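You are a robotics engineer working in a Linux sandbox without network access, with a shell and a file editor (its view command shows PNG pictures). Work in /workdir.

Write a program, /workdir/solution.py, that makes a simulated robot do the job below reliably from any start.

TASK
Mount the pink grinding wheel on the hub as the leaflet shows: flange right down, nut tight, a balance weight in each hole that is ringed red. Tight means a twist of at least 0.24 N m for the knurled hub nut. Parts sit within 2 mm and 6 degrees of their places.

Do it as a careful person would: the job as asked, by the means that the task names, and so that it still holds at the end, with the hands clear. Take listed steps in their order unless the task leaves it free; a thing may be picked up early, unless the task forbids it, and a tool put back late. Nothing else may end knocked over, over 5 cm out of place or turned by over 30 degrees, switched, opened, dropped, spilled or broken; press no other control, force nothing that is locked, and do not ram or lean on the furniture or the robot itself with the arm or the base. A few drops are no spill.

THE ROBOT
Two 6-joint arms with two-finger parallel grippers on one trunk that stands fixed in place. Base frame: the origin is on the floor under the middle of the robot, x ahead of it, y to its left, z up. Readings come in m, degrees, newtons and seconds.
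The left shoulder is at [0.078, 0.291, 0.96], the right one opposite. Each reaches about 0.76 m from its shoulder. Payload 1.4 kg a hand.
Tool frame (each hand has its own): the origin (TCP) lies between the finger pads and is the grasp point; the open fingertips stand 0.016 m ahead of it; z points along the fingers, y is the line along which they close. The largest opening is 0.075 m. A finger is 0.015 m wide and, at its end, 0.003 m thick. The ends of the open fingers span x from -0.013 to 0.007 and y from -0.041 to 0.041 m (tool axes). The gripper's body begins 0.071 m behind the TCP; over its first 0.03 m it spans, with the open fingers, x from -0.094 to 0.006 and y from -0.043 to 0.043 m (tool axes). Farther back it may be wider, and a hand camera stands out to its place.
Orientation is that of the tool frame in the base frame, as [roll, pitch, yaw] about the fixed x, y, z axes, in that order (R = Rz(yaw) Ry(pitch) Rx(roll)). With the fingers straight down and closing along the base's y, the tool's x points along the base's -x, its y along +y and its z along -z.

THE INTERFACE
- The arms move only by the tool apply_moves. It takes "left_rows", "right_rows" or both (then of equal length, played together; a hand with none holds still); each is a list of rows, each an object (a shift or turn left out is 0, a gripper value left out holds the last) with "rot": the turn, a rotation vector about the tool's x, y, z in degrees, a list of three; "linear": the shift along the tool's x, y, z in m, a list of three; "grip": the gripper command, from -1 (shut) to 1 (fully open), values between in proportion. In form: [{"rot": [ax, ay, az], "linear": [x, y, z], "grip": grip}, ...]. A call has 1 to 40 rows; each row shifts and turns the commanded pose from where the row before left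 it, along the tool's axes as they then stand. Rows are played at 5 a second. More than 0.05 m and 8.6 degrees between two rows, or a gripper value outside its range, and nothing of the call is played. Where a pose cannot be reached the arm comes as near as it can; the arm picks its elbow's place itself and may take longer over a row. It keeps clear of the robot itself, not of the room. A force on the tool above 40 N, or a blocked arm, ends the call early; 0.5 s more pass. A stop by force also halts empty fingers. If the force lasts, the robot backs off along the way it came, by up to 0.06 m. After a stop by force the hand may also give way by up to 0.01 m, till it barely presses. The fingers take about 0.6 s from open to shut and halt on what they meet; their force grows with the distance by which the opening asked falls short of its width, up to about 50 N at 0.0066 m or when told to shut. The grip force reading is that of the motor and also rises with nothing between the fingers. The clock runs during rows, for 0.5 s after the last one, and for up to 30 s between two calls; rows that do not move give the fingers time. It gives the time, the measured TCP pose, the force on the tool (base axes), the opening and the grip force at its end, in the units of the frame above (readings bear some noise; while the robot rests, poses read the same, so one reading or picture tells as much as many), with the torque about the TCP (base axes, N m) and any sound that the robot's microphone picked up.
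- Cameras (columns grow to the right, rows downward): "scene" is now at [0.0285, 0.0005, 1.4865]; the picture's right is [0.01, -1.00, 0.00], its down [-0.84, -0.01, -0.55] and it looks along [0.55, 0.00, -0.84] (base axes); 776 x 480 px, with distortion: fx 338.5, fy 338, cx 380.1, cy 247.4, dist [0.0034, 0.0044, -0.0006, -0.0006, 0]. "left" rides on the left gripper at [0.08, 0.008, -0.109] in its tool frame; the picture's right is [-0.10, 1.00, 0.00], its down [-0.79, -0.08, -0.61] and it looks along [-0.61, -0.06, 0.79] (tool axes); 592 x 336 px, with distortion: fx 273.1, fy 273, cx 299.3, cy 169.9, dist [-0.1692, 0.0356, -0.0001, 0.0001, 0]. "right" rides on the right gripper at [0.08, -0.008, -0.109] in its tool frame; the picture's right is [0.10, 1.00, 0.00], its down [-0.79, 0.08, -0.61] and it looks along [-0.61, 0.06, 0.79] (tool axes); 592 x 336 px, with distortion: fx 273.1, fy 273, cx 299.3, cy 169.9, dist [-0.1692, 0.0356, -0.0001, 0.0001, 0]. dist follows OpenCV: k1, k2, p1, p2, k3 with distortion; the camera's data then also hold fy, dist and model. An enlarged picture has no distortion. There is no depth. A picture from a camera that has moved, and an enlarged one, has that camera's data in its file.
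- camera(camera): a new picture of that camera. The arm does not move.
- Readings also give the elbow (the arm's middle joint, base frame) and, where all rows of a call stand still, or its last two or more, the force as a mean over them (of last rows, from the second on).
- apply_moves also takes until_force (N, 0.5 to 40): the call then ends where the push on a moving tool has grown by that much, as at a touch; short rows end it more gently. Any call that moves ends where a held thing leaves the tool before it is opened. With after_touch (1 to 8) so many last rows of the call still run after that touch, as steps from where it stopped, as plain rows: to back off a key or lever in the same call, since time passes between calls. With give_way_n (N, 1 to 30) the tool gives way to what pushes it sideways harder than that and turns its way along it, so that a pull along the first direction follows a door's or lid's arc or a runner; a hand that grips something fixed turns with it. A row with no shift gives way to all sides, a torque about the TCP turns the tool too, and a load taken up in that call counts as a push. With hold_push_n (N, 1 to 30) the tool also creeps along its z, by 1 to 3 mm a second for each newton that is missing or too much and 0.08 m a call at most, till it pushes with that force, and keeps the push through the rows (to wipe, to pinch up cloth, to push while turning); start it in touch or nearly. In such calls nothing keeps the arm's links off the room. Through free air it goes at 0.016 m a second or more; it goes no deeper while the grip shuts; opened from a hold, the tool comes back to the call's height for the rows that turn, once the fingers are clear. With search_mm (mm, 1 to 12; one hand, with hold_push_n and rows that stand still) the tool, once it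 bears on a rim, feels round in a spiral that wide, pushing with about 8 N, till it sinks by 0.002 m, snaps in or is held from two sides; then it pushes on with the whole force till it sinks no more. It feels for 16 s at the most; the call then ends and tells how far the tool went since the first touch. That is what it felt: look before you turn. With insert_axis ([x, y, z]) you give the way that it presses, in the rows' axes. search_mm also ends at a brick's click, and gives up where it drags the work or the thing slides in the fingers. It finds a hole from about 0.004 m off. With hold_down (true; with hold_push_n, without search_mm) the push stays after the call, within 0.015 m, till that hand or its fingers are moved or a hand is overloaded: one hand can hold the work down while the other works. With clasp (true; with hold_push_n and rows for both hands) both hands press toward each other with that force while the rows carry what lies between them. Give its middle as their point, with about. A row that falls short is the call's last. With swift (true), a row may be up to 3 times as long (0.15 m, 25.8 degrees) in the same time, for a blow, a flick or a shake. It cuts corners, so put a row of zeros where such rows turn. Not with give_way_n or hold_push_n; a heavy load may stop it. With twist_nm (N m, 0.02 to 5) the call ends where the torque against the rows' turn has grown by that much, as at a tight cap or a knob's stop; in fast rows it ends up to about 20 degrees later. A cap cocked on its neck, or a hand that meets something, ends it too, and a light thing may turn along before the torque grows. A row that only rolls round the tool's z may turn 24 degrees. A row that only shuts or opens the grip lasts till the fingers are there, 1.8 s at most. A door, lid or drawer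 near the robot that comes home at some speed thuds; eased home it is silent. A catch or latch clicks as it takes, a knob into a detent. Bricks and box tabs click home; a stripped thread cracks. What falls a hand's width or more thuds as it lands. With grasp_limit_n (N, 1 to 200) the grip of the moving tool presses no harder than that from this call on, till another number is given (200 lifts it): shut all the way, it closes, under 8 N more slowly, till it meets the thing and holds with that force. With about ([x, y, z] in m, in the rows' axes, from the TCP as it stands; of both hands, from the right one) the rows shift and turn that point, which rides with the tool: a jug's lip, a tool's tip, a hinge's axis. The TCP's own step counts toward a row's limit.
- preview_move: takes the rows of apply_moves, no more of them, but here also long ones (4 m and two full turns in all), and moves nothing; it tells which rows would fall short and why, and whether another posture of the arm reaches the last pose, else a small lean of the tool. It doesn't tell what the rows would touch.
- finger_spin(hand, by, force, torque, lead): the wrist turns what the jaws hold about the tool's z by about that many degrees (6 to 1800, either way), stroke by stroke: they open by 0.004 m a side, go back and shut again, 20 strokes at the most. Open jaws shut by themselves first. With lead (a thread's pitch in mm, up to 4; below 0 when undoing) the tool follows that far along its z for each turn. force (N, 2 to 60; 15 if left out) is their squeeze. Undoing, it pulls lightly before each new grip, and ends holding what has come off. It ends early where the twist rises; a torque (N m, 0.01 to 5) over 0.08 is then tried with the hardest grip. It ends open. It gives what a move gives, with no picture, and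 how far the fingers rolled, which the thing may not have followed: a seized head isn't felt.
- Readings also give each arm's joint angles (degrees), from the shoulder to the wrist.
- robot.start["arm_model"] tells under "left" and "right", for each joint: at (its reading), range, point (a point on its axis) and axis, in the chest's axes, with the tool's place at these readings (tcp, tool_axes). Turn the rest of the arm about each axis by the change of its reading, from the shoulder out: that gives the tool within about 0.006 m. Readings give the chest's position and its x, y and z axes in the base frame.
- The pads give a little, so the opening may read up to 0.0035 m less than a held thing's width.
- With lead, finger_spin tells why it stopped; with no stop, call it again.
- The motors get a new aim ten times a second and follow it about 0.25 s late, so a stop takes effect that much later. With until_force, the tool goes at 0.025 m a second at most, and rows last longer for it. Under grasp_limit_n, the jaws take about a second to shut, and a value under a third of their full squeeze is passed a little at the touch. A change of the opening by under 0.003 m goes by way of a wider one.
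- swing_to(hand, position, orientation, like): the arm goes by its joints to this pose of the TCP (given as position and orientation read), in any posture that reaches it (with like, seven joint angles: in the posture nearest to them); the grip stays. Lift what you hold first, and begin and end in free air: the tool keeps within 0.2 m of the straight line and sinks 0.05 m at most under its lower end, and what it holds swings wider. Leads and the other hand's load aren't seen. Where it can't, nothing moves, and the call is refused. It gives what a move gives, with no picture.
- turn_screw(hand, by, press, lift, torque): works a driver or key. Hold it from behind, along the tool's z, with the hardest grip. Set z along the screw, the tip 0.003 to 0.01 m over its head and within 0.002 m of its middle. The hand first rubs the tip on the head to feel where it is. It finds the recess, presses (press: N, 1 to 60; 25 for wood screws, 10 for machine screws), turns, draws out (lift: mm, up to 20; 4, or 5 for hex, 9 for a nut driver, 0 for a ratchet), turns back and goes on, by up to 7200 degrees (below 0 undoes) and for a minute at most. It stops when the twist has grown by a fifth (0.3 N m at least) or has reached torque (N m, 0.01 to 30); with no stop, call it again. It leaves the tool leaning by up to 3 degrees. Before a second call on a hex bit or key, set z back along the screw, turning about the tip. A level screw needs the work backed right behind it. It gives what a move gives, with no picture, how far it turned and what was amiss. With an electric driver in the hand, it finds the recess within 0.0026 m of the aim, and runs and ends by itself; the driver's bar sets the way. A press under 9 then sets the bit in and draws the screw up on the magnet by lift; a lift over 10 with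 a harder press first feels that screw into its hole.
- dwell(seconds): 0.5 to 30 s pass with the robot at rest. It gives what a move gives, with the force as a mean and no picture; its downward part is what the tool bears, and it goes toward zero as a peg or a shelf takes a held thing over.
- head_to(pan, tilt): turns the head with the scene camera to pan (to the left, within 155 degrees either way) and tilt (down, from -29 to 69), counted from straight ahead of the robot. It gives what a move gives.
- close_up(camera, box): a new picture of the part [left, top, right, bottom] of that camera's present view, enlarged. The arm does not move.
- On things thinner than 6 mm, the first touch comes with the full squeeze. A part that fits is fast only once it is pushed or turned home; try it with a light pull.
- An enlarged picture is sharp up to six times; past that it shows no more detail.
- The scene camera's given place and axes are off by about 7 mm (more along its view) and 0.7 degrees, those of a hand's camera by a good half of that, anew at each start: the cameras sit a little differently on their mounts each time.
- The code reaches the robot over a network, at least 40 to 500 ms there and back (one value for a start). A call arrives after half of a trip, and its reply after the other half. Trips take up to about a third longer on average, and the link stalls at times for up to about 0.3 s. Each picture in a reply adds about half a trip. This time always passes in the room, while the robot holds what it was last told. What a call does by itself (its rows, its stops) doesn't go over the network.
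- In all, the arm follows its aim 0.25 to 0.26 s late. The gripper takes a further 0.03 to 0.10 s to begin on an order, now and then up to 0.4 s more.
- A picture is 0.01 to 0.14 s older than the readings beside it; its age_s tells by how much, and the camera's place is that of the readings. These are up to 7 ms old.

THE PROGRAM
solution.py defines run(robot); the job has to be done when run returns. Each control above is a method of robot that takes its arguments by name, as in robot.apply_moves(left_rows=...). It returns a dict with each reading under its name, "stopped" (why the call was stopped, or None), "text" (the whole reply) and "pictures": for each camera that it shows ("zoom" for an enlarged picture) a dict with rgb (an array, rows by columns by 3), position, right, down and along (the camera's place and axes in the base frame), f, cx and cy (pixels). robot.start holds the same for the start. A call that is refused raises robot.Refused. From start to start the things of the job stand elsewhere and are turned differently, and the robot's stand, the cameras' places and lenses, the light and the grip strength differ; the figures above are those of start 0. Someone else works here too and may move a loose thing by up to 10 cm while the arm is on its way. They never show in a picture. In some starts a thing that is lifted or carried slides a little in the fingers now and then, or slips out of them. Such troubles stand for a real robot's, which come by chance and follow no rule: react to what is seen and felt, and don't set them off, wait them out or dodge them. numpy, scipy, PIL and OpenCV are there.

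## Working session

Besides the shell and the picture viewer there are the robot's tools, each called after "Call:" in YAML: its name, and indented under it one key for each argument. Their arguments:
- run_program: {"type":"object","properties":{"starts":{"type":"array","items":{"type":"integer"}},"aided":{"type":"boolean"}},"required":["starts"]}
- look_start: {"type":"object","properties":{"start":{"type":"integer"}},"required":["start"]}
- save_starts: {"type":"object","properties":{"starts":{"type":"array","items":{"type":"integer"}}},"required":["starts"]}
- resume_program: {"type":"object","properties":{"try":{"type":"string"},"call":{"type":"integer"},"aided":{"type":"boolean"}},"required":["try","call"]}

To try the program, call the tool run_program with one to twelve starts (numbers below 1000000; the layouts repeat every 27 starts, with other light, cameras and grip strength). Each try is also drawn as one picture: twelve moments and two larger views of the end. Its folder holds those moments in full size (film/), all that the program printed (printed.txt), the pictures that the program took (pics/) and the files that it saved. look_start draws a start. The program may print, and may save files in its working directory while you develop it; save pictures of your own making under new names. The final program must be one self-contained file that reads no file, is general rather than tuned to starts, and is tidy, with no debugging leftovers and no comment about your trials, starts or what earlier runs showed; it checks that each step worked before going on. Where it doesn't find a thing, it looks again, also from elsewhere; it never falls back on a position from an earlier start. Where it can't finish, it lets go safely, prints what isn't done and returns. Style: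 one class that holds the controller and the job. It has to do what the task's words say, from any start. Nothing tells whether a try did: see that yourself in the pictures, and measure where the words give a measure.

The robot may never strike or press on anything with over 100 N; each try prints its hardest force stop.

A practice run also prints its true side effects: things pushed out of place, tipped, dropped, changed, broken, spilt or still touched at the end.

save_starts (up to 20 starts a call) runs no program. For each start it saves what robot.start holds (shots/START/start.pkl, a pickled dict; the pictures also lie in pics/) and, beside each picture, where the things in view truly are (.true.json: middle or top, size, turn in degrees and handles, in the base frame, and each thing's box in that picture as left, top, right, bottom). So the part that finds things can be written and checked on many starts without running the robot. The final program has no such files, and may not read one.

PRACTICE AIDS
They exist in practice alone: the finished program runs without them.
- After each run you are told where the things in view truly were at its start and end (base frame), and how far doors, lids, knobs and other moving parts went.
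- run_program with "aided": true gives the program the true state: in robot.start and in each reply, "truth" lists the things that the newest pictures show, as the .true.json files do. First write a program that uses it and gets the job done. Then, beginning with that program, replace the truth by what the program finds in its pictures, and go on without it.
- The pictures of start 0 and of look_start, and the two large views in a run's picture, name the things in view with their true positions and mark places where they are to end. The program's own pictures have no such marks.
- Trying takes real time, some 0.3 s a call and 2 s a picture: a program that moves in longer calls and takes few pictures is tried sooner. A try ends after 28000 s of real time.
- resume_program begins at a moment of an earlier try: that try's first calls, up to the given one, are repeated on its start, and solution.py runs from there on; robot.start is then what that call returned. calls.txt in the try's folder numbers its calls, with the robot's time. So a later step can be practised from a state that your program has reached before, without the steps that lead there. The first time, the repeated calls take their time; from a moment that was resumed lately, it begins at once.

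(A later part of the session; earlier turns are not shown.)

View /workdir/pics/a.png

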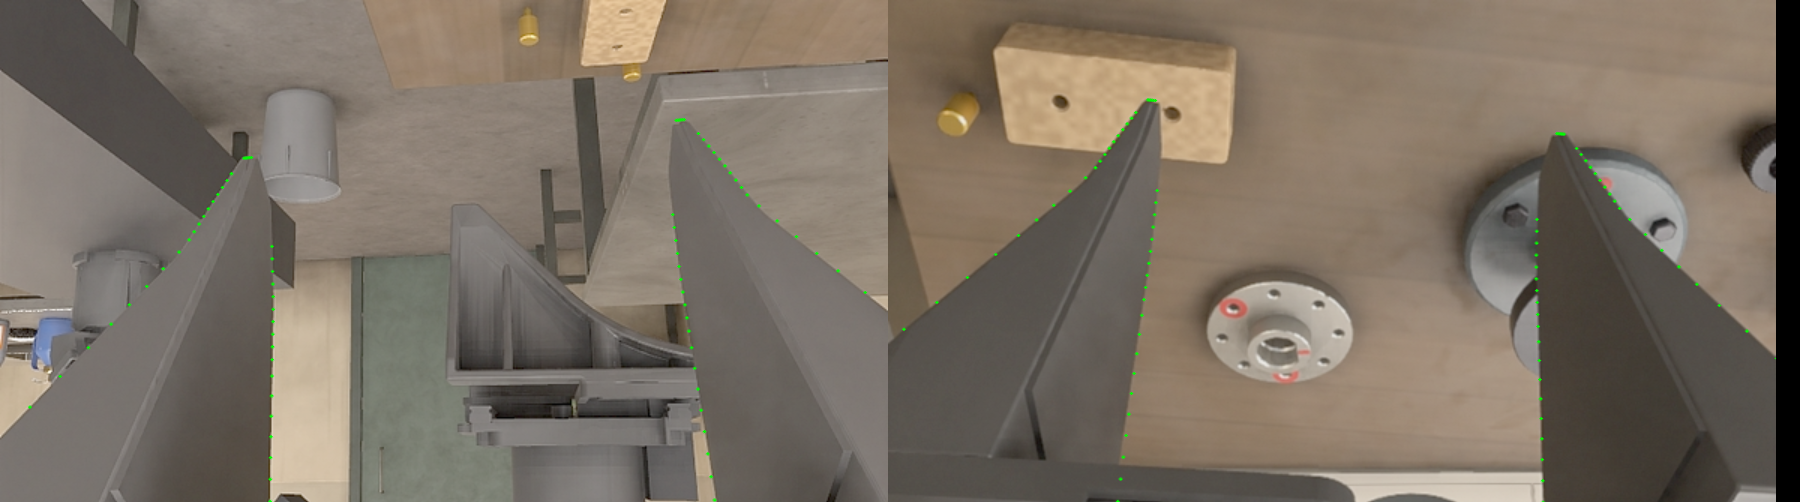

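```bash
cd /workdir; ls -la . src tools data runs 2>/dev/null | head -100
```

```text
.:
total 48
drwxr-xr-x  9 agent agent 4096 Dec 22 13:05 .
drwxr-xr-x 22 root  root  4096 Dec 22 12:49 ..
drwxr-xr-x  5 agent agent 4096 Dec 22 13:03 data
drwxr-xr-x  2 agent agent 4096 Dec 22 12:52 pics
drwxr-xr-x 10 agent agent 4096 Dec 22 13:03 runs
drwxr-xr-x 29 agent agent 4096 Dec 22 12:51 shots
-rw-r--r--  1 agent agent 5708 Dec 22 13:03 solution.py
drwxr-xr-x  2 agent agent 4096 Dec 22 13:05 src
drwxr-xr-x  3 agent agent 4096 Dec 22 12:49 start0
drwxr-xr-x  2 agent agent 4096 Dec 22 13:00 tools

data:
total 20
drwxr-xr-x 5 agent agent 4096 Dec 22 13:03 .
drwxr-xr-x 9 agent agent 4096 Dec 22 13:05 ..
drwxr-xr-x 3 agent agent 4096 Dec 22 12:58 004_start7
drwxr-xr-x 3 agent agent 4096 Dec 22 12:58 007_start7
drwxr-xr-x 4 agent agent 4096 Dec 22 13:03 009_start7

runs:
total 40
drwxr-xr-x 10 agent agent 4096 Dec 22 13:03 .
drwxr-xr-x  9 agent agent 4096 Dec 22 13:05 ..
drwxr-xr-x  4 agent agent 4096 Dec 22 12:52 004_start7
drwxr-xr-x  4 agent agent 4096 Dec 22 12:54 005_start7
drwxr-xr-x  4 agent agent 4096 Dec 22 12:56 006_start7
drwxr-xr-x  4 agent agent 4096 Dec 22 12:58 007_start7
drwxr-xr-x  4 agent agent 4096 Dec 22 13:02 008_start2
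drwxr-xr-x  4 agent agent 4096 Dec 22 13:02 008_start20
drwxr-xr-x  4 agent agent 4096 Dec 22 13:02 008_start7
drwxr-xr-x  4 agent agent 4096 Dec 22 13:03 009_start7

src:
total 28
drwxr-xr-x 2 agent agent 4096 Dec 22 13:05 .
drwxr-xr-x 9 agent agent 4096 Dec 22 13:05 ..
-rw-r--r-- 1 agent agent 5013 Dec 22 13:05 a_geom.py
-rw-r--r-- 1 agent agent 8594 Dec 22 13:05 b_vision.py

tools:
total 40
drwxr-xr-x 2 agent agent 4096 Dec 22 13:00 .
drwxr-xr-x 9 agent agent 4096 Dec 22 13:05 ..
-rw-r--r-- 1 agent agent 2645 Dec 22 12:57 exp_base.py
-rw-r--r-- 1 agent agent 2455 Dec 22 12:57 kin.py
-rw-r--r-- 1 agent agent  682 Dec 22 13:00 lay.py
-rw-r--r-- 1 agent agent  606 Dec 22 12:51 layouts.py
-rw-r--r-- 1 agent agent  600 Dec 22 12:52 m.py
-rw-r--r-- 1 agent agent  404 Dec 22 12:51 mont.py
-rw-r--r-- 1 agent agent 7631 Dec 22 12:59 vis.py
```

```bash
cd /workdir; cat src/a_geom.py src/b_vision.py
```

```text
"""Mounts the grinding wheel, flange, nut and balance weights on the hub.

Parts are located by fitting their outlines to enlarged pictures. The scene camera
gives the common frame; each look with a hand camera tells how far that arm truly is
from its readings. Lengths are in metres, except in the shape tables (millimetres).
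"""
import cv2
import numpy as np
from numpy.linalg import inv, norm
from scipy.spatial.transform import Rotation


# ---------------------------------------------------------------- frames

def shift(x=0.0, y=0.0, z=0.0):
    pose = np.eye(4)
    pose[:3, 3] = x, y, z
    return pose


def turn(axis, degrees):
    """Turn about 'x', 'y' or 'z'; an array of angles gives an array of poses."""
    angle = np.radians(degrees)
    i, j = {'x': (1, 2), 'y': (2, 0), 'z': (0, 1)}[axis]
    pose = np.tile(np.eye(4), np.shape(angle) + (1, 1))
    pose[..., i, i] = pose[..., j, j] = np.cos(angle)
    pose[..., j, i], pose[..., i, j] = np.sin(angle), -np.sin(angle)
    return pose


def carry(pose, points):
    """Points given in a frame, as seen from that frame's parent."""
    return np.asarray(points) @ pose[:3, :3].T + pose[:3, 3]


def gap(start, end):
    """Shift and rotation vector (parent axes) that take one pose to another."""
    rotation = Rotation.from_matrix(end[:3, :3] @ start[:3, :3].T)
    return np.r_[end[:3, 3] - start[:3, 3], rotation.as_rotvec()]


def moved(pose, step):
    """The pose after a shift and a turn about its own origin, as given by gap."""
    result = shift(*(pose[:3, 3] + step[:3]))
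    result[:3, :3] = Rotation.from_rotvec(step[3:]).as_matrix() @ pose[:3, :3]
    return result


def tilt(pose):
    return np.degrees(np.arccos(np.clip(pose[2, 2], -1, 1)))


def heading(pose):
    return np.degrees(np.arctan2(pose[1, 0] - pose[0, 1], pose[0, 0] + pose[1, 1]))


def upright(pose):
    return shift(*pose[:3, 3]) @ turn('z', heading(pose))


def belief(millimetres, degrees, axes=np.eye(4)):
    """Information matrix of a pose known to these spreads along the given axes."""
    spread = np.r_[np.ones(3) * millimetres / 1000, np.radians(np.ones(3) * degrees)]
    basis = np.kron(np.eye(2), axes[:3, :3])
    return basis @ np.diag(spread ** -2.0) @ basis.T


# ---------------------------------------------------------------- shapes
# solids: (bore radius, [(radius, z), ...]) bodies of revolution
# rings:  (radius, z, x, y) circular edges
# sides:  (radius, z from, z to) cylinder walls, seen as two straight edges
# lines:  straight edges through the listed corners

def shape(solids=(), rings=(), sides=(), lines=()):
    return dict(solids=list(solids), rings=[(*ring, 0, 0)[:4] for ring in rings],
                sides=list(sides), lines=list(lines))


def stacked(lower, upper, height):
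    return shape(
        lower['solids'] + [(bore, [(r, z + height) for r, z in profile])
                           for bore, profile in upper['solids']],
        lower['rings'] + [(r, z + height, x, y) for r, z, x, y in upper['rings']],
        lower['sides'] + [(r, a + height, b + height) for r, a, b in upper['sides']])


FLANGE_HOLES = [(30.5 * np.cos(a), 30.5 * np.sin(a)) for a in np.radians(range(0, 360, 45))]
SHAPES = dict(
    hub=shape(
        [(0, [(52, 0), (52, 10.5), (50.5, 12), (18, 12.01), (18, 53.99), (38, 54), (38, 62),
              (15.7, 62.01), (15.7, 75.2), (13.7, 77), (9.5, 77.01), (9.5, 99), (8, 99.01),
              (8, 116.3), (7, 117.3)])],
        [(52, 0), (52, 10.5), (18, 12.1), (38, 53.9), (38, 62), (15.7, 62.1), (15.7, 75.2),
         (7, 117.3), (4, 12.4, 40, 0)],
        [(52, 0, 10), (18, 12, 54), (38, 54, 62), (15.7, 62, 75), (8, 100, 116)]),
    wheel=shape(
        [(17, [(62.5, -8), (62.5, 8)])],
        [(r, side * z) for r, z in ((62.5, 8.01), (40.1, 8.05), (17.1, 8.05)) for side in (-1, 1)],
        [(62.5, -8, 8)]),
    flange=shape(
        [(10.3, [(38, 0.6), (38, 9.4), (37.4, 10), (16.5, 10.01), (16.5, 21.4), (15.9, 22)])],
        [(38, 0.6), (38, 9.45), (16.5, 10.4), (15.9, 22.05)]
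        + [(3.4, 10.1, x, y) for x, y in FLANGE_HOLES],
        [(38, 0.6, 9.4), (16.5, 10.4, 21.4)]),
    nut=shape(
        [(8.4, [(11, 0), (11, 3.49), (15.1, 3.5), (15.1, 16)])],
        [(15.1, 3.5), (15.1, 16), (8.5, 16.05)],
        [(15.3, 3.5, 16)]),
    weight=shape(
        [(0, [(2.45, 0), (2.45, 6.99), (5.6, 7), (6, 7.45), (6, 22), (5, 23)])],
        [(2.45, 0.1), (6, 7.45), (6, 21.95), (5, 23)],
        [(2.45, 0, 7), (6, 7.5, 22)]),
)
FINGER_SLANT = [(-9.4, 14), (-17.8, 5), (-24.5, -5), (-34, -20), (-44.3, -35)]    # x, z
FINGER_BACK = [(3.2, 14), (5.1, 4), (6.6, -6), (13.7, -25), (24.2, -50)]    # thickness, z
FINGER_END = 16.5


def finger_shape(opening):
    lines, half = [], opening * 500
    for side in (-1, 1):
        lines += [[(x, side * half, z) for x, z in FINGER_SLANT],
                  [(4, side * (half + t), z) for t, z in FINGER_BACK],
                  [(4, side * (half + t), FINGER_END) for t in (0.3, 1.1, 2)]]
    return shape(lines=lines)


# ---------------------------------------------------------------- pictures
# A view is a picture's dict with 'pose' (right, down, along, position) added.

def project(view, points):
    local = (points - view['pose'][:3, 3]) @ view['pose'][:3, :3]
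    flat = local[..., :2] / np.maximum(local[..., 2:], 0.01)
    k1, k2 = view.get('dist', (0, 0))[:2]
    r2 = (flat ** 2).sum(-1, keepdims=True)
    return flat * (1 + k1 * r2 + k2 * r2 ** 2) * view['f'] + (view['cx'], view['cy'])


def on_level(view, pixels, height):
    """Where the rays through pixels of an undistorted view meet a level plane."""
    flat = (np.asarray(pixels, float) - (view['cx'], view['cy'])) / view['f']
    rays = np.concatenate([flat, np.ones_like(flat[..., :1])], -1) @ view['pose'][:3, :3].T
    return view['pose'][:3, 3] + rays * (height - view['pose'][2, 3]) / rays[..., 2:]


def sample(image, pixels):
    grid = pixels.reshape(len(pixels), -1, 2).astype(np.float32)
    values = cv2.remap(image, grid[..., 0], grid[..., 1], cv2.INTER_LINEAR,
                       borderMode=cv2.BORDER_REPLICATE)
    return values.reshape(pixels.shape[:-1] + image.shape[2:])


def visible(view, points, bodies):
    """Which points neither the fingers nor any (shape, pose) of bodies hide."""
    rays = view['pose'][:3, 3] - points
    rays /= norm(rays, axis=1, keepdims=True)
    probes = points[:, None] + rays[:, None] * np.geomspace(0.0005, 0.13, 44)[:, None]
    hidden = np.zeros(len(points), bool)
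    for body, pose in bodies:
        local = carry(inv(pose), probes) * 1000
        radius = np.hypot(local[..., 0], local[..., 1])
        for bore, profile in body['solids']:
            outer, heights = np.transpose(profile)
            inside = radius < np.interp(local[..., 2], heights, outer, 0, 0) - 0.03
            hidden |= (inside & (radius >= bore)).any(1)
    if 'fingers' in view:
        hidden |= sample(view['fingers'], project(view, points)) > 0
    return ~hidden


def outline(view, body, pose, others=()):
    """Points on a shape's visible edges, their pixels and the edges' normals there."""
    eye = carry(inv(pose), view['pose'][:3, 3]) * 1000
    density = view['f'] / norm(eye) / 5
    points, tangents, lines = [], [], list(body['lines'])
    for r, z, x, y in body['rings']:
        a = np.linspace(0, 2 * np.pi, int(np.clip(2 * np.pi * r * density, 10, 140)), False)
        points.append(np.c_[x + r * np.cos(a), y + r * np.sin(a), z + 0 * a])
        tangents.append(np.c_[-np.sin(a), np.cos(a), 0 * a])
    for r, low, high in body['sides']:
        for side in (-1, 1):
            a = np.arctan2(eye[1], eye[0]) + side * np.arccos(r / max(r, norm(eye[:2])))
            lines.append([(r * np.cos(a), r * np.sin(a), z) for z in (low, high)])
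    for corners in map(np.array, lines):
        for a, b in zip(corners, corners[1:]):
            count = int(np.clip(norm(b - a) * density, 2, 30))
            points.append(np.linspace(a, b, count + 2)[1:-1])
            tangents.append(np.tile((b - a) / norm(b - a), (count, 1)))
    points = carry(pose, np.vstack(points) / 1000)
    shown = visible(view, points, [(body, pose), *others])
    points, tangents = points[shown], np.vstack(tangents)[shown] @ pose[:3, :3].T
    pixels = project(view, points)
    normals = (project(view, points + 1e-5 * tangents) - pixels)[:, ::-1] * (1, -1)
    return points, pixels, normals / (norm(normals, axis=1, keepdims=True) + 1e-12)


def toned(rgb):
    return cv2.GaussianBlur(16 * np.sqrt(rgb.astype(np.float32) + 8), (0, 0), 0.7)


def edge_offsets(view, pixels, normals, reach):
    """Distance along each normal to the likeliest edge, and that edge's weight."""
    if 'toned' not in view:
        view['toned'] = toned(view['rgb'])
    steps = np.arange(-reach - 1, reach + 1.1, 0.5)
    across = pixels[:, None] + normals[:, None] * steps[:, None]
    along = (normals[:, ::-1] * (1, -1))[:, None]
    colour = sum(sample(view['toned'], across + along * d) for d in (-2, 0, 2)) / 3
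    slope = norm(colour[:, 2:] - colour[:, :-2], axis=2)
    before, here, after, steps = slope[:, :-2], slope[:, 1:-1], slope[:, 2:], steps[2:-2]
    peaks = (here > before) & (here >= after) & (here > 2.5)
    best = (peaks * np.sqrt(here) * np.exp(-(steps / reach) ** 2)).argmax(1)
    at = np.arange(len(pixels)), best
    fine = 0.25 * (before - after)[at] / np.minimum((before + after - 2 * here)[at], -1e-6)
    return np.where(peaks[at], steps[best] + fine, 0), peaks[at] * np.minimum(here[at] / 10, 1)


def edge_equations(view, body, pose, others, reach):
    points, pixels, normals = outline(view, body, pose, others)
    height, width = view['rgb'].shape[:2]
    inside = ((pixels > 2) & (pixels < (width - 3, height - 3))).all(1)
    points, pixels, normals = points[inside], pixels[inside], normals[inside]
    if not len(points):
        return np.zeros((0, 6)), np.zeros(0), np.zeros(0)
    pull = np.stack([((project(view, points + step) - pixels) * normals).sum(1) * 1e6
                     for step in np.eye(3) * 1e-6], 1)
    return (np.c_[pull, np.cross(points - pose[:3, 3], pull)],
            *edge_offsets(view, pixels, normals, reach))


def refine(views, body, pose, expected, prior, others=(), reaches=(9, 7, 5, 4, 3, 2.5, 2.5)):
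    """Fits a shape to the edges near it: pose, share of matched edge, information."""
    for reach in reaches:
        parts = [edge_equations(view, body, pose, others, reach) for view in views]
        rows, offsets, weights = map(np.concatenate, zip(*parts))
        step = np.zeros(6)
        for spread in reach * np.array([0.5, 0.5, 0.25, 0.25, 0.25]):
            trust = weights / (1 + ((offsets - rows @ step) / spread) ** 2) ** 2 / spread
            information = rows.T @ (rows * trust[:, None])
            step = np.linalg.solve(information + prior,
                                   rows.T @ (trust * offsets) + prior @ gap(pose, expected))
        pose = moved(pose, step)
    matched = np.sqrt(weights) @ (np.abs(offsets - rows @ step) < 0.9)
    return pose, matched / (len(weights) + 10), information


def edge_maps(view):
    """At half size, how clearly an edge faces each of twelve directions."""
    if 'edges' not in view:
        image = toned(cv2.resize(view['rgb'], None, fx=0.5, fy=0.5, interpolation=cv2.INTER_AREA))
        dx, dy = cv2.Sobel(image, -1, 1, 0) / 8, cv2.Sobel(image, -1, 0, 1) / 8
        power = (dx ** 2 + dy ** 2).sum(2) + 1e-6
        shares = [((dx * np.cos(a) + dy * np.sin(a)) ** 2).sum(2) / power
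                  for a in np.arange(12, dtype=np.float32) * np.float32(np.pi / 12)]
        view['edges'] = [cv2.GaussianBlur(share ** 4 * power / (power + 12), (0, 0), 1)
                         for share in shares]
    return view['edges']


def slide(view, body, pose, span, others=()):
    """Best matches of a shape shifted across and along the view by up to span."""
    eye, axes = view['pose'][:3, 3], view['pose'][:3, :3]
    depth = (pose[:3, 3] - eye) @ axes[:, 2]
    half = int(np.clip(span * view['f'] / depth / 2, 2, 110))
    maps = [np.pad(edges, half, constant_values=0.15) for edges in edge_maps(view)]
    size, found = np.array(view['edges'][0].shape[::-1]), []
    count = min(int(span / depth / 0.03), 4)
    for scale in 1 + 0.03 * np.arange(-count, count + 1):
        trial = shift(*(pose[:3, 3] - eye) * (scale - 1)) @ pose
        points, pixels, normals = outline(view, body, trial, others)
        cells = np.round(pixels / 2 - 0.25).astype(int)
        inside = ((cells >= 0) & (cells < size)).all(1)
        if inside.sum() < 8:
            continue
        bins = np.round(np.arctan2(normals[:, 1], normals[:, 0]) / np.pi * 12).astype(int) % 12
        score = sum(maps[k][v:v + 2 * half + 1, u:u + 2 * half + 1]
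                    for (u, v), k in zip(cells[inside], bins[inside])) / inside.sum()
        v, u = np.unravel_index(score.argmax(), score.shape)
        metres = 2 * (points[inside].mean(0) - eye) @ axes[:, 2] / view['f']
        found.append((score.max(), shift(*axes[:, :2] @ (u - half, v - half) * metres) @ trial))
    return found


def locate(views, body, guesses, span, prior, others=()):
    """Searches around each guess, then refines the best matches; as refine."""
    found = [(score, pose, guess) for guess in guesses
             for score, pose in slide(views[0], body, guess, span, others)]
    found = sorted(found, key=lambda match: -match[0])[:3] or [(0, guesses[0], guesses[0])]
    return max((refine(views, body, pose, guess, prior, others) for _, pose, guess in found),
               key=lambda fit: fit[1])
```

```bash
cd /workdir; cat tools/kin.py tools/exp_base.py tools/lay.py tools/m.py
```

```text
import numpy as np
from scipy.spatial.transform import Rotation as Rot
J=[0,1,3,4,5,6]
class Arm:
    def __init__(s,start,hand):
        m=start['arm_model'][hand]
        C=np.eye(3); c=np.array([0,0,.96])
        s.q0=np.radians(m['at'])[J]; s.rng=np.radians(m['range'])[J]
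        s.pt=np.array(m['point'])[J]@C.T+c; s.ax=np.array(m['axis'])[J]@C.T
        s.ax/=np.linalg.norm(s.ax,axis=1)[:,None]
        s.p0=C@np.array(m['tcp'])+c; s.R0=Rot.from_matrix(C@np.array(m['tool_axes']).T).as_matrix()
        s.sg=np.sign(s.ax[0,2]); s.base=np.r_[s.pt[0,:2],s.pt[1,2]]
    L0,L1,F0,F1,L4,L5,OFF=.02,.264,.245,.06,.074,.1663,.044
    def fk(s,q,full=False):
        a=s.sg*q[0];u=np.array([np.cos(a),np.sin(a),0]);n=np.array([-u[1],u[0],0]);up=np.array([0,0,1.])
        D=lambda t:u*np.sin(t)+up*np.cos(t)
        S=s.base+s.L0*u;E=S+s.L1*D(q[1]);t=q[1]+q[2];W4=E+s.F0*D(t)+s.F1*D(t-np.pi/2)
        t+=q[3];W=W4+s.L4*D(t);b=-s.sg*(q[4]-np.pi/2)
        z=D(t)*np.cos(b)+n*np.sin(b);x0=D(t+np.pi/2);y0=np.cross(z,x0);r=s.sg*q[5]
        x=x0*np.cos(r)+y0*np.sin(r);R=np.c_[x,np.cross(z,x),z];p=W+s.L5*z+s.OFF*x
        if full: return p,R,np.array([S,E,W4,W])
        return p,R
    def iks(s,p,R):
        x,z=R[...,0],R[...,2]
        W=p-s.L5*z-s.OFF*x-s.base
        a=np.arctan2(W[...,1],W[...,0]);c,sn=np.cos(a),np.sin(a)
        zu=z[...,0]*c+z[...,1]*sn;zn=-z[...,0]*sn+z[...,1]*c
        t=np.arctan2(zu,z[...,2]);t=np.where(t<-.5,t+2*np.pi,t);b=np.arcsin(np.clip(zn,-1,1))
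        r=np.hypot(W[...,0],W[...,1])-s.L0-s.L4*np.sin(t);h=W[...,2]-s.L4*np.cos(t)
        F=np.hypot(s.F0,s.F1);d=np.hypot(r,h)
        with np.errstate(invalid='ignore'):
            e=np.arccos((d*d-s.L1**2-F*F)/(2*s.L1*F))
        q1=np.arctan2(r,h)-np.arctan2(F*np.sin(e),s.L1+F*np.cos(e));q2=e+np.arctan2(s.F1,s.F0)
        x0=np.stack([c*np.cos(t),sn*np.cos(t),-np.sin(t)],-1);y0=np.cross(z,x0)
        roll=np.arctan2((x*y0).sum(-1),(x*x0).sum(-1))
        return np.stack([s.sg*a,q1,q2,t-q1-q2,np.pi/2-s.sg*b,s.sg*roll],-1)
    def ik(s,p,R,q=None): return s.iks(np.array(p),R),0
    def margin(s,q): return np.nan_to_num(np.degrees(np.minimum(q-s.rng[:,0],s.rng[:,1]-q).min(-1)),nan=-99)
def rpy(o): return Rot.from_euler('xyz',o,degrees=True).as_matrix()
def Rz(a): return Rot.from_euler('z',a,degrees=True).as_matrix()
def Ry(a): return Rot.from_euler('y',a,degrees=True).as_matrix()
DOWN=np.diag([-1.,1,-1])
def tool(az,lean): return Rz(az)@Ry(-lean)@DOWN
import pickle,time
np.set_printoptions(precision=2,suppress=True,linewidth=170)
class X:
    def __init__(s,robot):
        s.r=robot;s.st=robot.start;s.log=[]
        s.arm={h:Arm(robot.start,h) for h in('left','right')}
        s.cmd={h:s.pose(h) for h in s.arm}
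    def pose(s,h): return np.array(s.st[h+'_position']),rpy(s.st[h+'_orientation'])
    def q(s,h): return np.radians(s.st[h+'_joint angles'])[J]
    def call(s,name,**k):
        r=getattr(s.r,name)(**k)
        if 't' in r: s.st=r
        e={a:b for a,b in r.items() if a!='pictures'}
        e['pictures']={c:{a:b for a,b in p.items() if a!='rgb'} for c,p in r['pictures'].items()}
        s.log.append((name,k,e,dict(s.cmd)))
        return r
    def save(s): pickle.dump((({a:b for a,b in s.r.start.items() if a!='pictures'}),s.log),open('log.pkl','wb'))
    def go(s,h,p,R,step=.03,ang=6,grip=None,hold=0,**k):
        p0,R0=s.cmd[h];p=np.array(p,float)
        w=Rot.from_matrix(R0.T@R).as_rotvec()
        n=int(max(1,np.ceil(np.linalg.norm(p-p0)/step),np.ceil(np.degrees(np.linalg.norm(w))/ang)))
        rows=[]
        for i in range(n):
            Ri=R0@Rot.from_rotvec(w*i/n).as_matrix()
            rows.append({'rot':list(np.degrees(w/n)),'linear':list(Ri.T@(p-p0)/n)})
        rows+=[{'linear':[0,0,0]} for _ in range(hold)]
        if grip is not None: rows[0]['grip']=grip
        s.cmd[h]=(p,R)
        for i in range(0,len(rows),40): r=s.call('apply_moves',**{h+'_rows':rows[i:i+40]},**k)
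        return r
    def show(s,h,tag=''):
        p,R=s.pose(h);pc,Rc=s.cmd[h];q=s.q(h);qc,_=s.arm[h].ik(pc,Rc,q)
        print(len(s.log),tag,'t',s.st['t'],'p',p*1000,'e',(p-pc)*1000,'dq',np.degrees(q-qc),'F',s.st[h+'_wrist_force'],s.st['stopped'] or '')
def proj(p,X):
    d=np.array(X)-p['position'];x=(d@p['right'])/(d@p['along']);y=(d@p['down'])/(d@p['along'])
    k=p.get('dist',[0,0]);r2=x*x+y*y;g=1+k[0]*r2+k[1]*r2*r2
    return p['cx']+p['f']*x*g,p['cy']+p['f']*y*g
CAM={'left':[.08,.008,-.109],'right':[.08,-.008,-.109]}
def campose(x,h):
    if h=='scene': return x.scene
    p0=x.r.start['pictures'][h];P=np.array(x.r.start[h+'_position']);R=rpy(x.r.start[h+'_orientation'])
    p,Rn=x.pose(h);D=Rn@R.T
    c=dict(p0);c['position']=p+D@(p0['position']-P)
    for k in('right','down','along'): c[k]=D@p0[k]
    return c
def zoom(x,h,X,rad):
    c=campose(x,h);u,v=proj(c,X);H,W=c['rgb'].shape[:2]
    hh=max(c['f']*rad/((np.array(X)-c['position'])@c['along']),H/12);ww=hh*W/H
    box=[int(max(0,u-ww)),int(max(0,v-hh)),int(min(W,u+ww)),int(min(H,v+hh))]
    try: return x.call('close_up',camera=h,box=box)
    except x.r.Refused as e: print('refused',e,box)
import json,pickle,numpy as np
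def layout(s):
    th={}
    for c in ('scene','left','right'):
        for t in json.load(open(f'/workdir/shots/{s}/pics/000_{c}.true.json'))['things']: th[(t['name'],tuple(t['centre']))]=t
    o={'weights':[]}
    for (n,c),t in th.items():
        if n=='balance weight': o['weights'].append(np.array(c))
        for k,v in dict(wheel='pink grinding wheel',flange='wheel flange',nut='knurled hub nut',block='small beech block').items():
            if n==v: o[k]=np.array(c);o[k+'_yaw']=t['yaw']
    a=np.radians(o['block_yaw']+90);o['hub']=np.r_[o['block'][:2]+np.array([[np.cos(a),-np.sin(a)],[np.sin(a),np.cos(a)]])@[.058,.21],.74]
    return o
import sys,cv2,numpy as np
# usage: m.py out cols scale files...
out,cols,sc=sys.argv[1],int(sys.argv[2]),float(sys.argv[3])
ims=[]
for f in sys.argv[4:]:
    im=cv2.imread(f); im=cv2.resize(im,None,fx=sc,fy=sc,interpolation=cv2.INTER_AREA if sc<1 else cv2.INTER_CUBIC)
    cv2.putText(im,f.split('/')[-1][:-4],(3,14),0,0.45,(0,255,255),1)
    ims.append(im)
H=max(i.shape[0] for i in ims);W=max(i.shape[1] for i in ims)
rows=(len(ims)+cols-1)//cols
M=np.zeros((rows*H,cols*W,3),np.uint8)
for k,i in enumerate(ims): M[k//cols*H:k//cols*H+i.shape[0],k%cols*W:k%cols*W+i.shape[1]]=i
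cv2.imwrite(out,M)
```

View /workdir/start0/pics/000_scene.png

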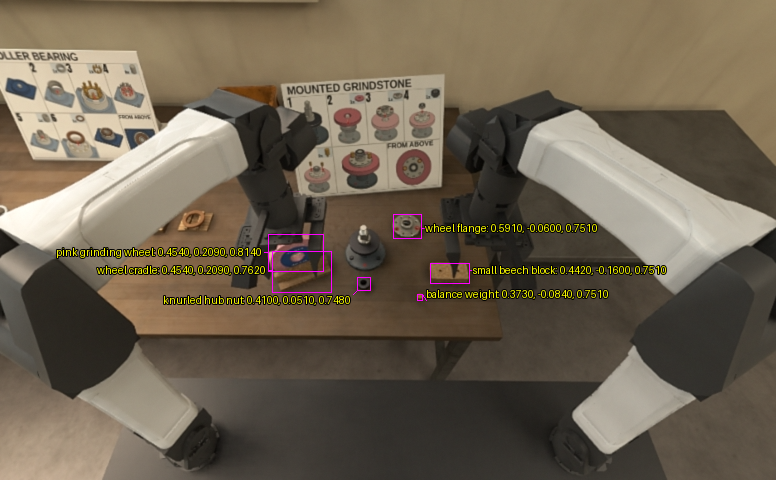

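```bash
cd /workdir; ls data/*/ data/*/pics | head -120; cat shots/0/pics/000_scene.true.json | head -c 2500
```

```text
data/004_start7/:
calls.txt
film.png
pics
printed.txt
solution.py

data/004_start7/pics:
000_left.json
000_left.png
000_right.json
000_right.png
000_scene.json
000_scene.png
002_scene.json
002_scene.png
003_zoom.json
003_zoom.png
004_zoom.json
004_zoom.png
005_zoom.json
005_zoom.png
006_zoom.json
006_zoom.png
007_zoom.json
007_zoom.png
008_zoom.json
008_zoom.png
009_zoom.json
009_zoom.png
010_zoom.json
010_zoom.png
011_zoom.json
011_zoom.png
012_zoom.json
012_zoom.png

data/007_start7/:
calls.txt
film.png
log.pkl
pics
printed.txt
solution.py

data/007_start7/pics:
000_left.json
000_left.png
000_right.json
000_right.png
000_scene.json
000_scene.png
001_zoom.json
001_zoom.png
007_right.json
007_right.png
008_zoom.json
008_zoom.png
009_zoom.json
009_zoom.png
015_right.json
015_right.png
016_zoom.json
016_zoom.png
022_right.json
022_right.png
023_zoom.json
023_zoom.png
024_zoom.json
024_zoom.png
030_right.json
030_right.png
031_zoom.json
031_zoom.png
037_right.json
037_right.png
038_zoom.json
038_zoom.png
044_right.json
044_right.png
045_zoom.json
045_zoom.png
051_right.json
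051_right.png
052_zoom.json
052_zoom.png
058_right.json
058_right.png
059_zoom.json
059_zoom.png
065_right.json
065_right.png
066_zoom.json
066_zoom.png
068_zoom.json
068_zoom.png
071_zoom.json
071_zoom.png
073_zoom.json
073_zoom.png
074_right.json
074_right.png
080_left.json
080_left.png
081_zoom.json
081_zoom.png
087_left.json
087_left.png
088_zoom.json
088_zoom.png
089_zoom.json
089_zoom.png
095_left.json
095_left.png
096_zoom.json
096_zoom.png

data/009_start7/:
calls.txt
film
{"time_s": 0.0, "things": [{"name": "pink grinding wheel", "centre": [0.454, 0.209, 0.814], "size": [0.124, 0.124, 0.016], "yaw": -65.0, "tilt": 90, "foot_top_z": [0.752, 0.876], "box": [268, 234, 323, 271]}, {"name": "wheel flange", "centre": [0.591, -0.06, 0.751], "size": [0.076, 0.076, 0.022], "yaw": 71.0, "tilt": 0, "foot_top_z": [0.74, 0.762], "box": [393, 214, 421, 238]}, {"name": "balance weight", "centre": [0.373, -0.084, 0.751], "size": [0.012, 0.012, 0.023], "yaw": -16.0, "tilt": 0, "foot_top_z": [0.74, 0.763], "box": [417, 294, 422, 300]}, {"name": "balance weight", "centre": [0.503, -0.178, 0.751], "size": [0.012, 0.012, 0.023], "yaw": -109.0, "tilt": 0, "foot_top_z": [0.74, 0.763]}, {"name": "knurled hub nut", "centre": [0.41, 0.051, 0.748], "size": [0.031, 0.031, 0.016], "yaw": -154.0, "tilt": 0, "foot_top_z": [0.74, 0.756], "box": [357, 277, 370, 290]}, {"name": "small beech block", "centre": [0.442, -0.16, 0.751], "size": [0.09, 0.044, 0.022], "yaw": -90.0, "tilt": 0, "foot_top_z": [0.74, 0.762], "box": [430, 263, 469, 283]}, {"name": "wheel cradle", "centre": [0.454, 0.209, 0.762], "size": [0.13, 0.08, 0.044], "yaw": -65.0, "tilt": 0, "foot_top_z": [0.74, 0.784], "box": [272, 251, 331, 292]}]}
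```

```bash
cd /workdir; python3 tools/m.py /tmp/a.png 3 0.65 data/004_start7/pics/002_scene.png data/004_start7/pics/0*_zoom.png; python3 tools/m.py /tmp/b.png 4 0.65 data/007_start7/pics/0[0-6]*_right.png data/007_start7/pics/0[0-6]*_zoom.png
```

```text
(no output)
```

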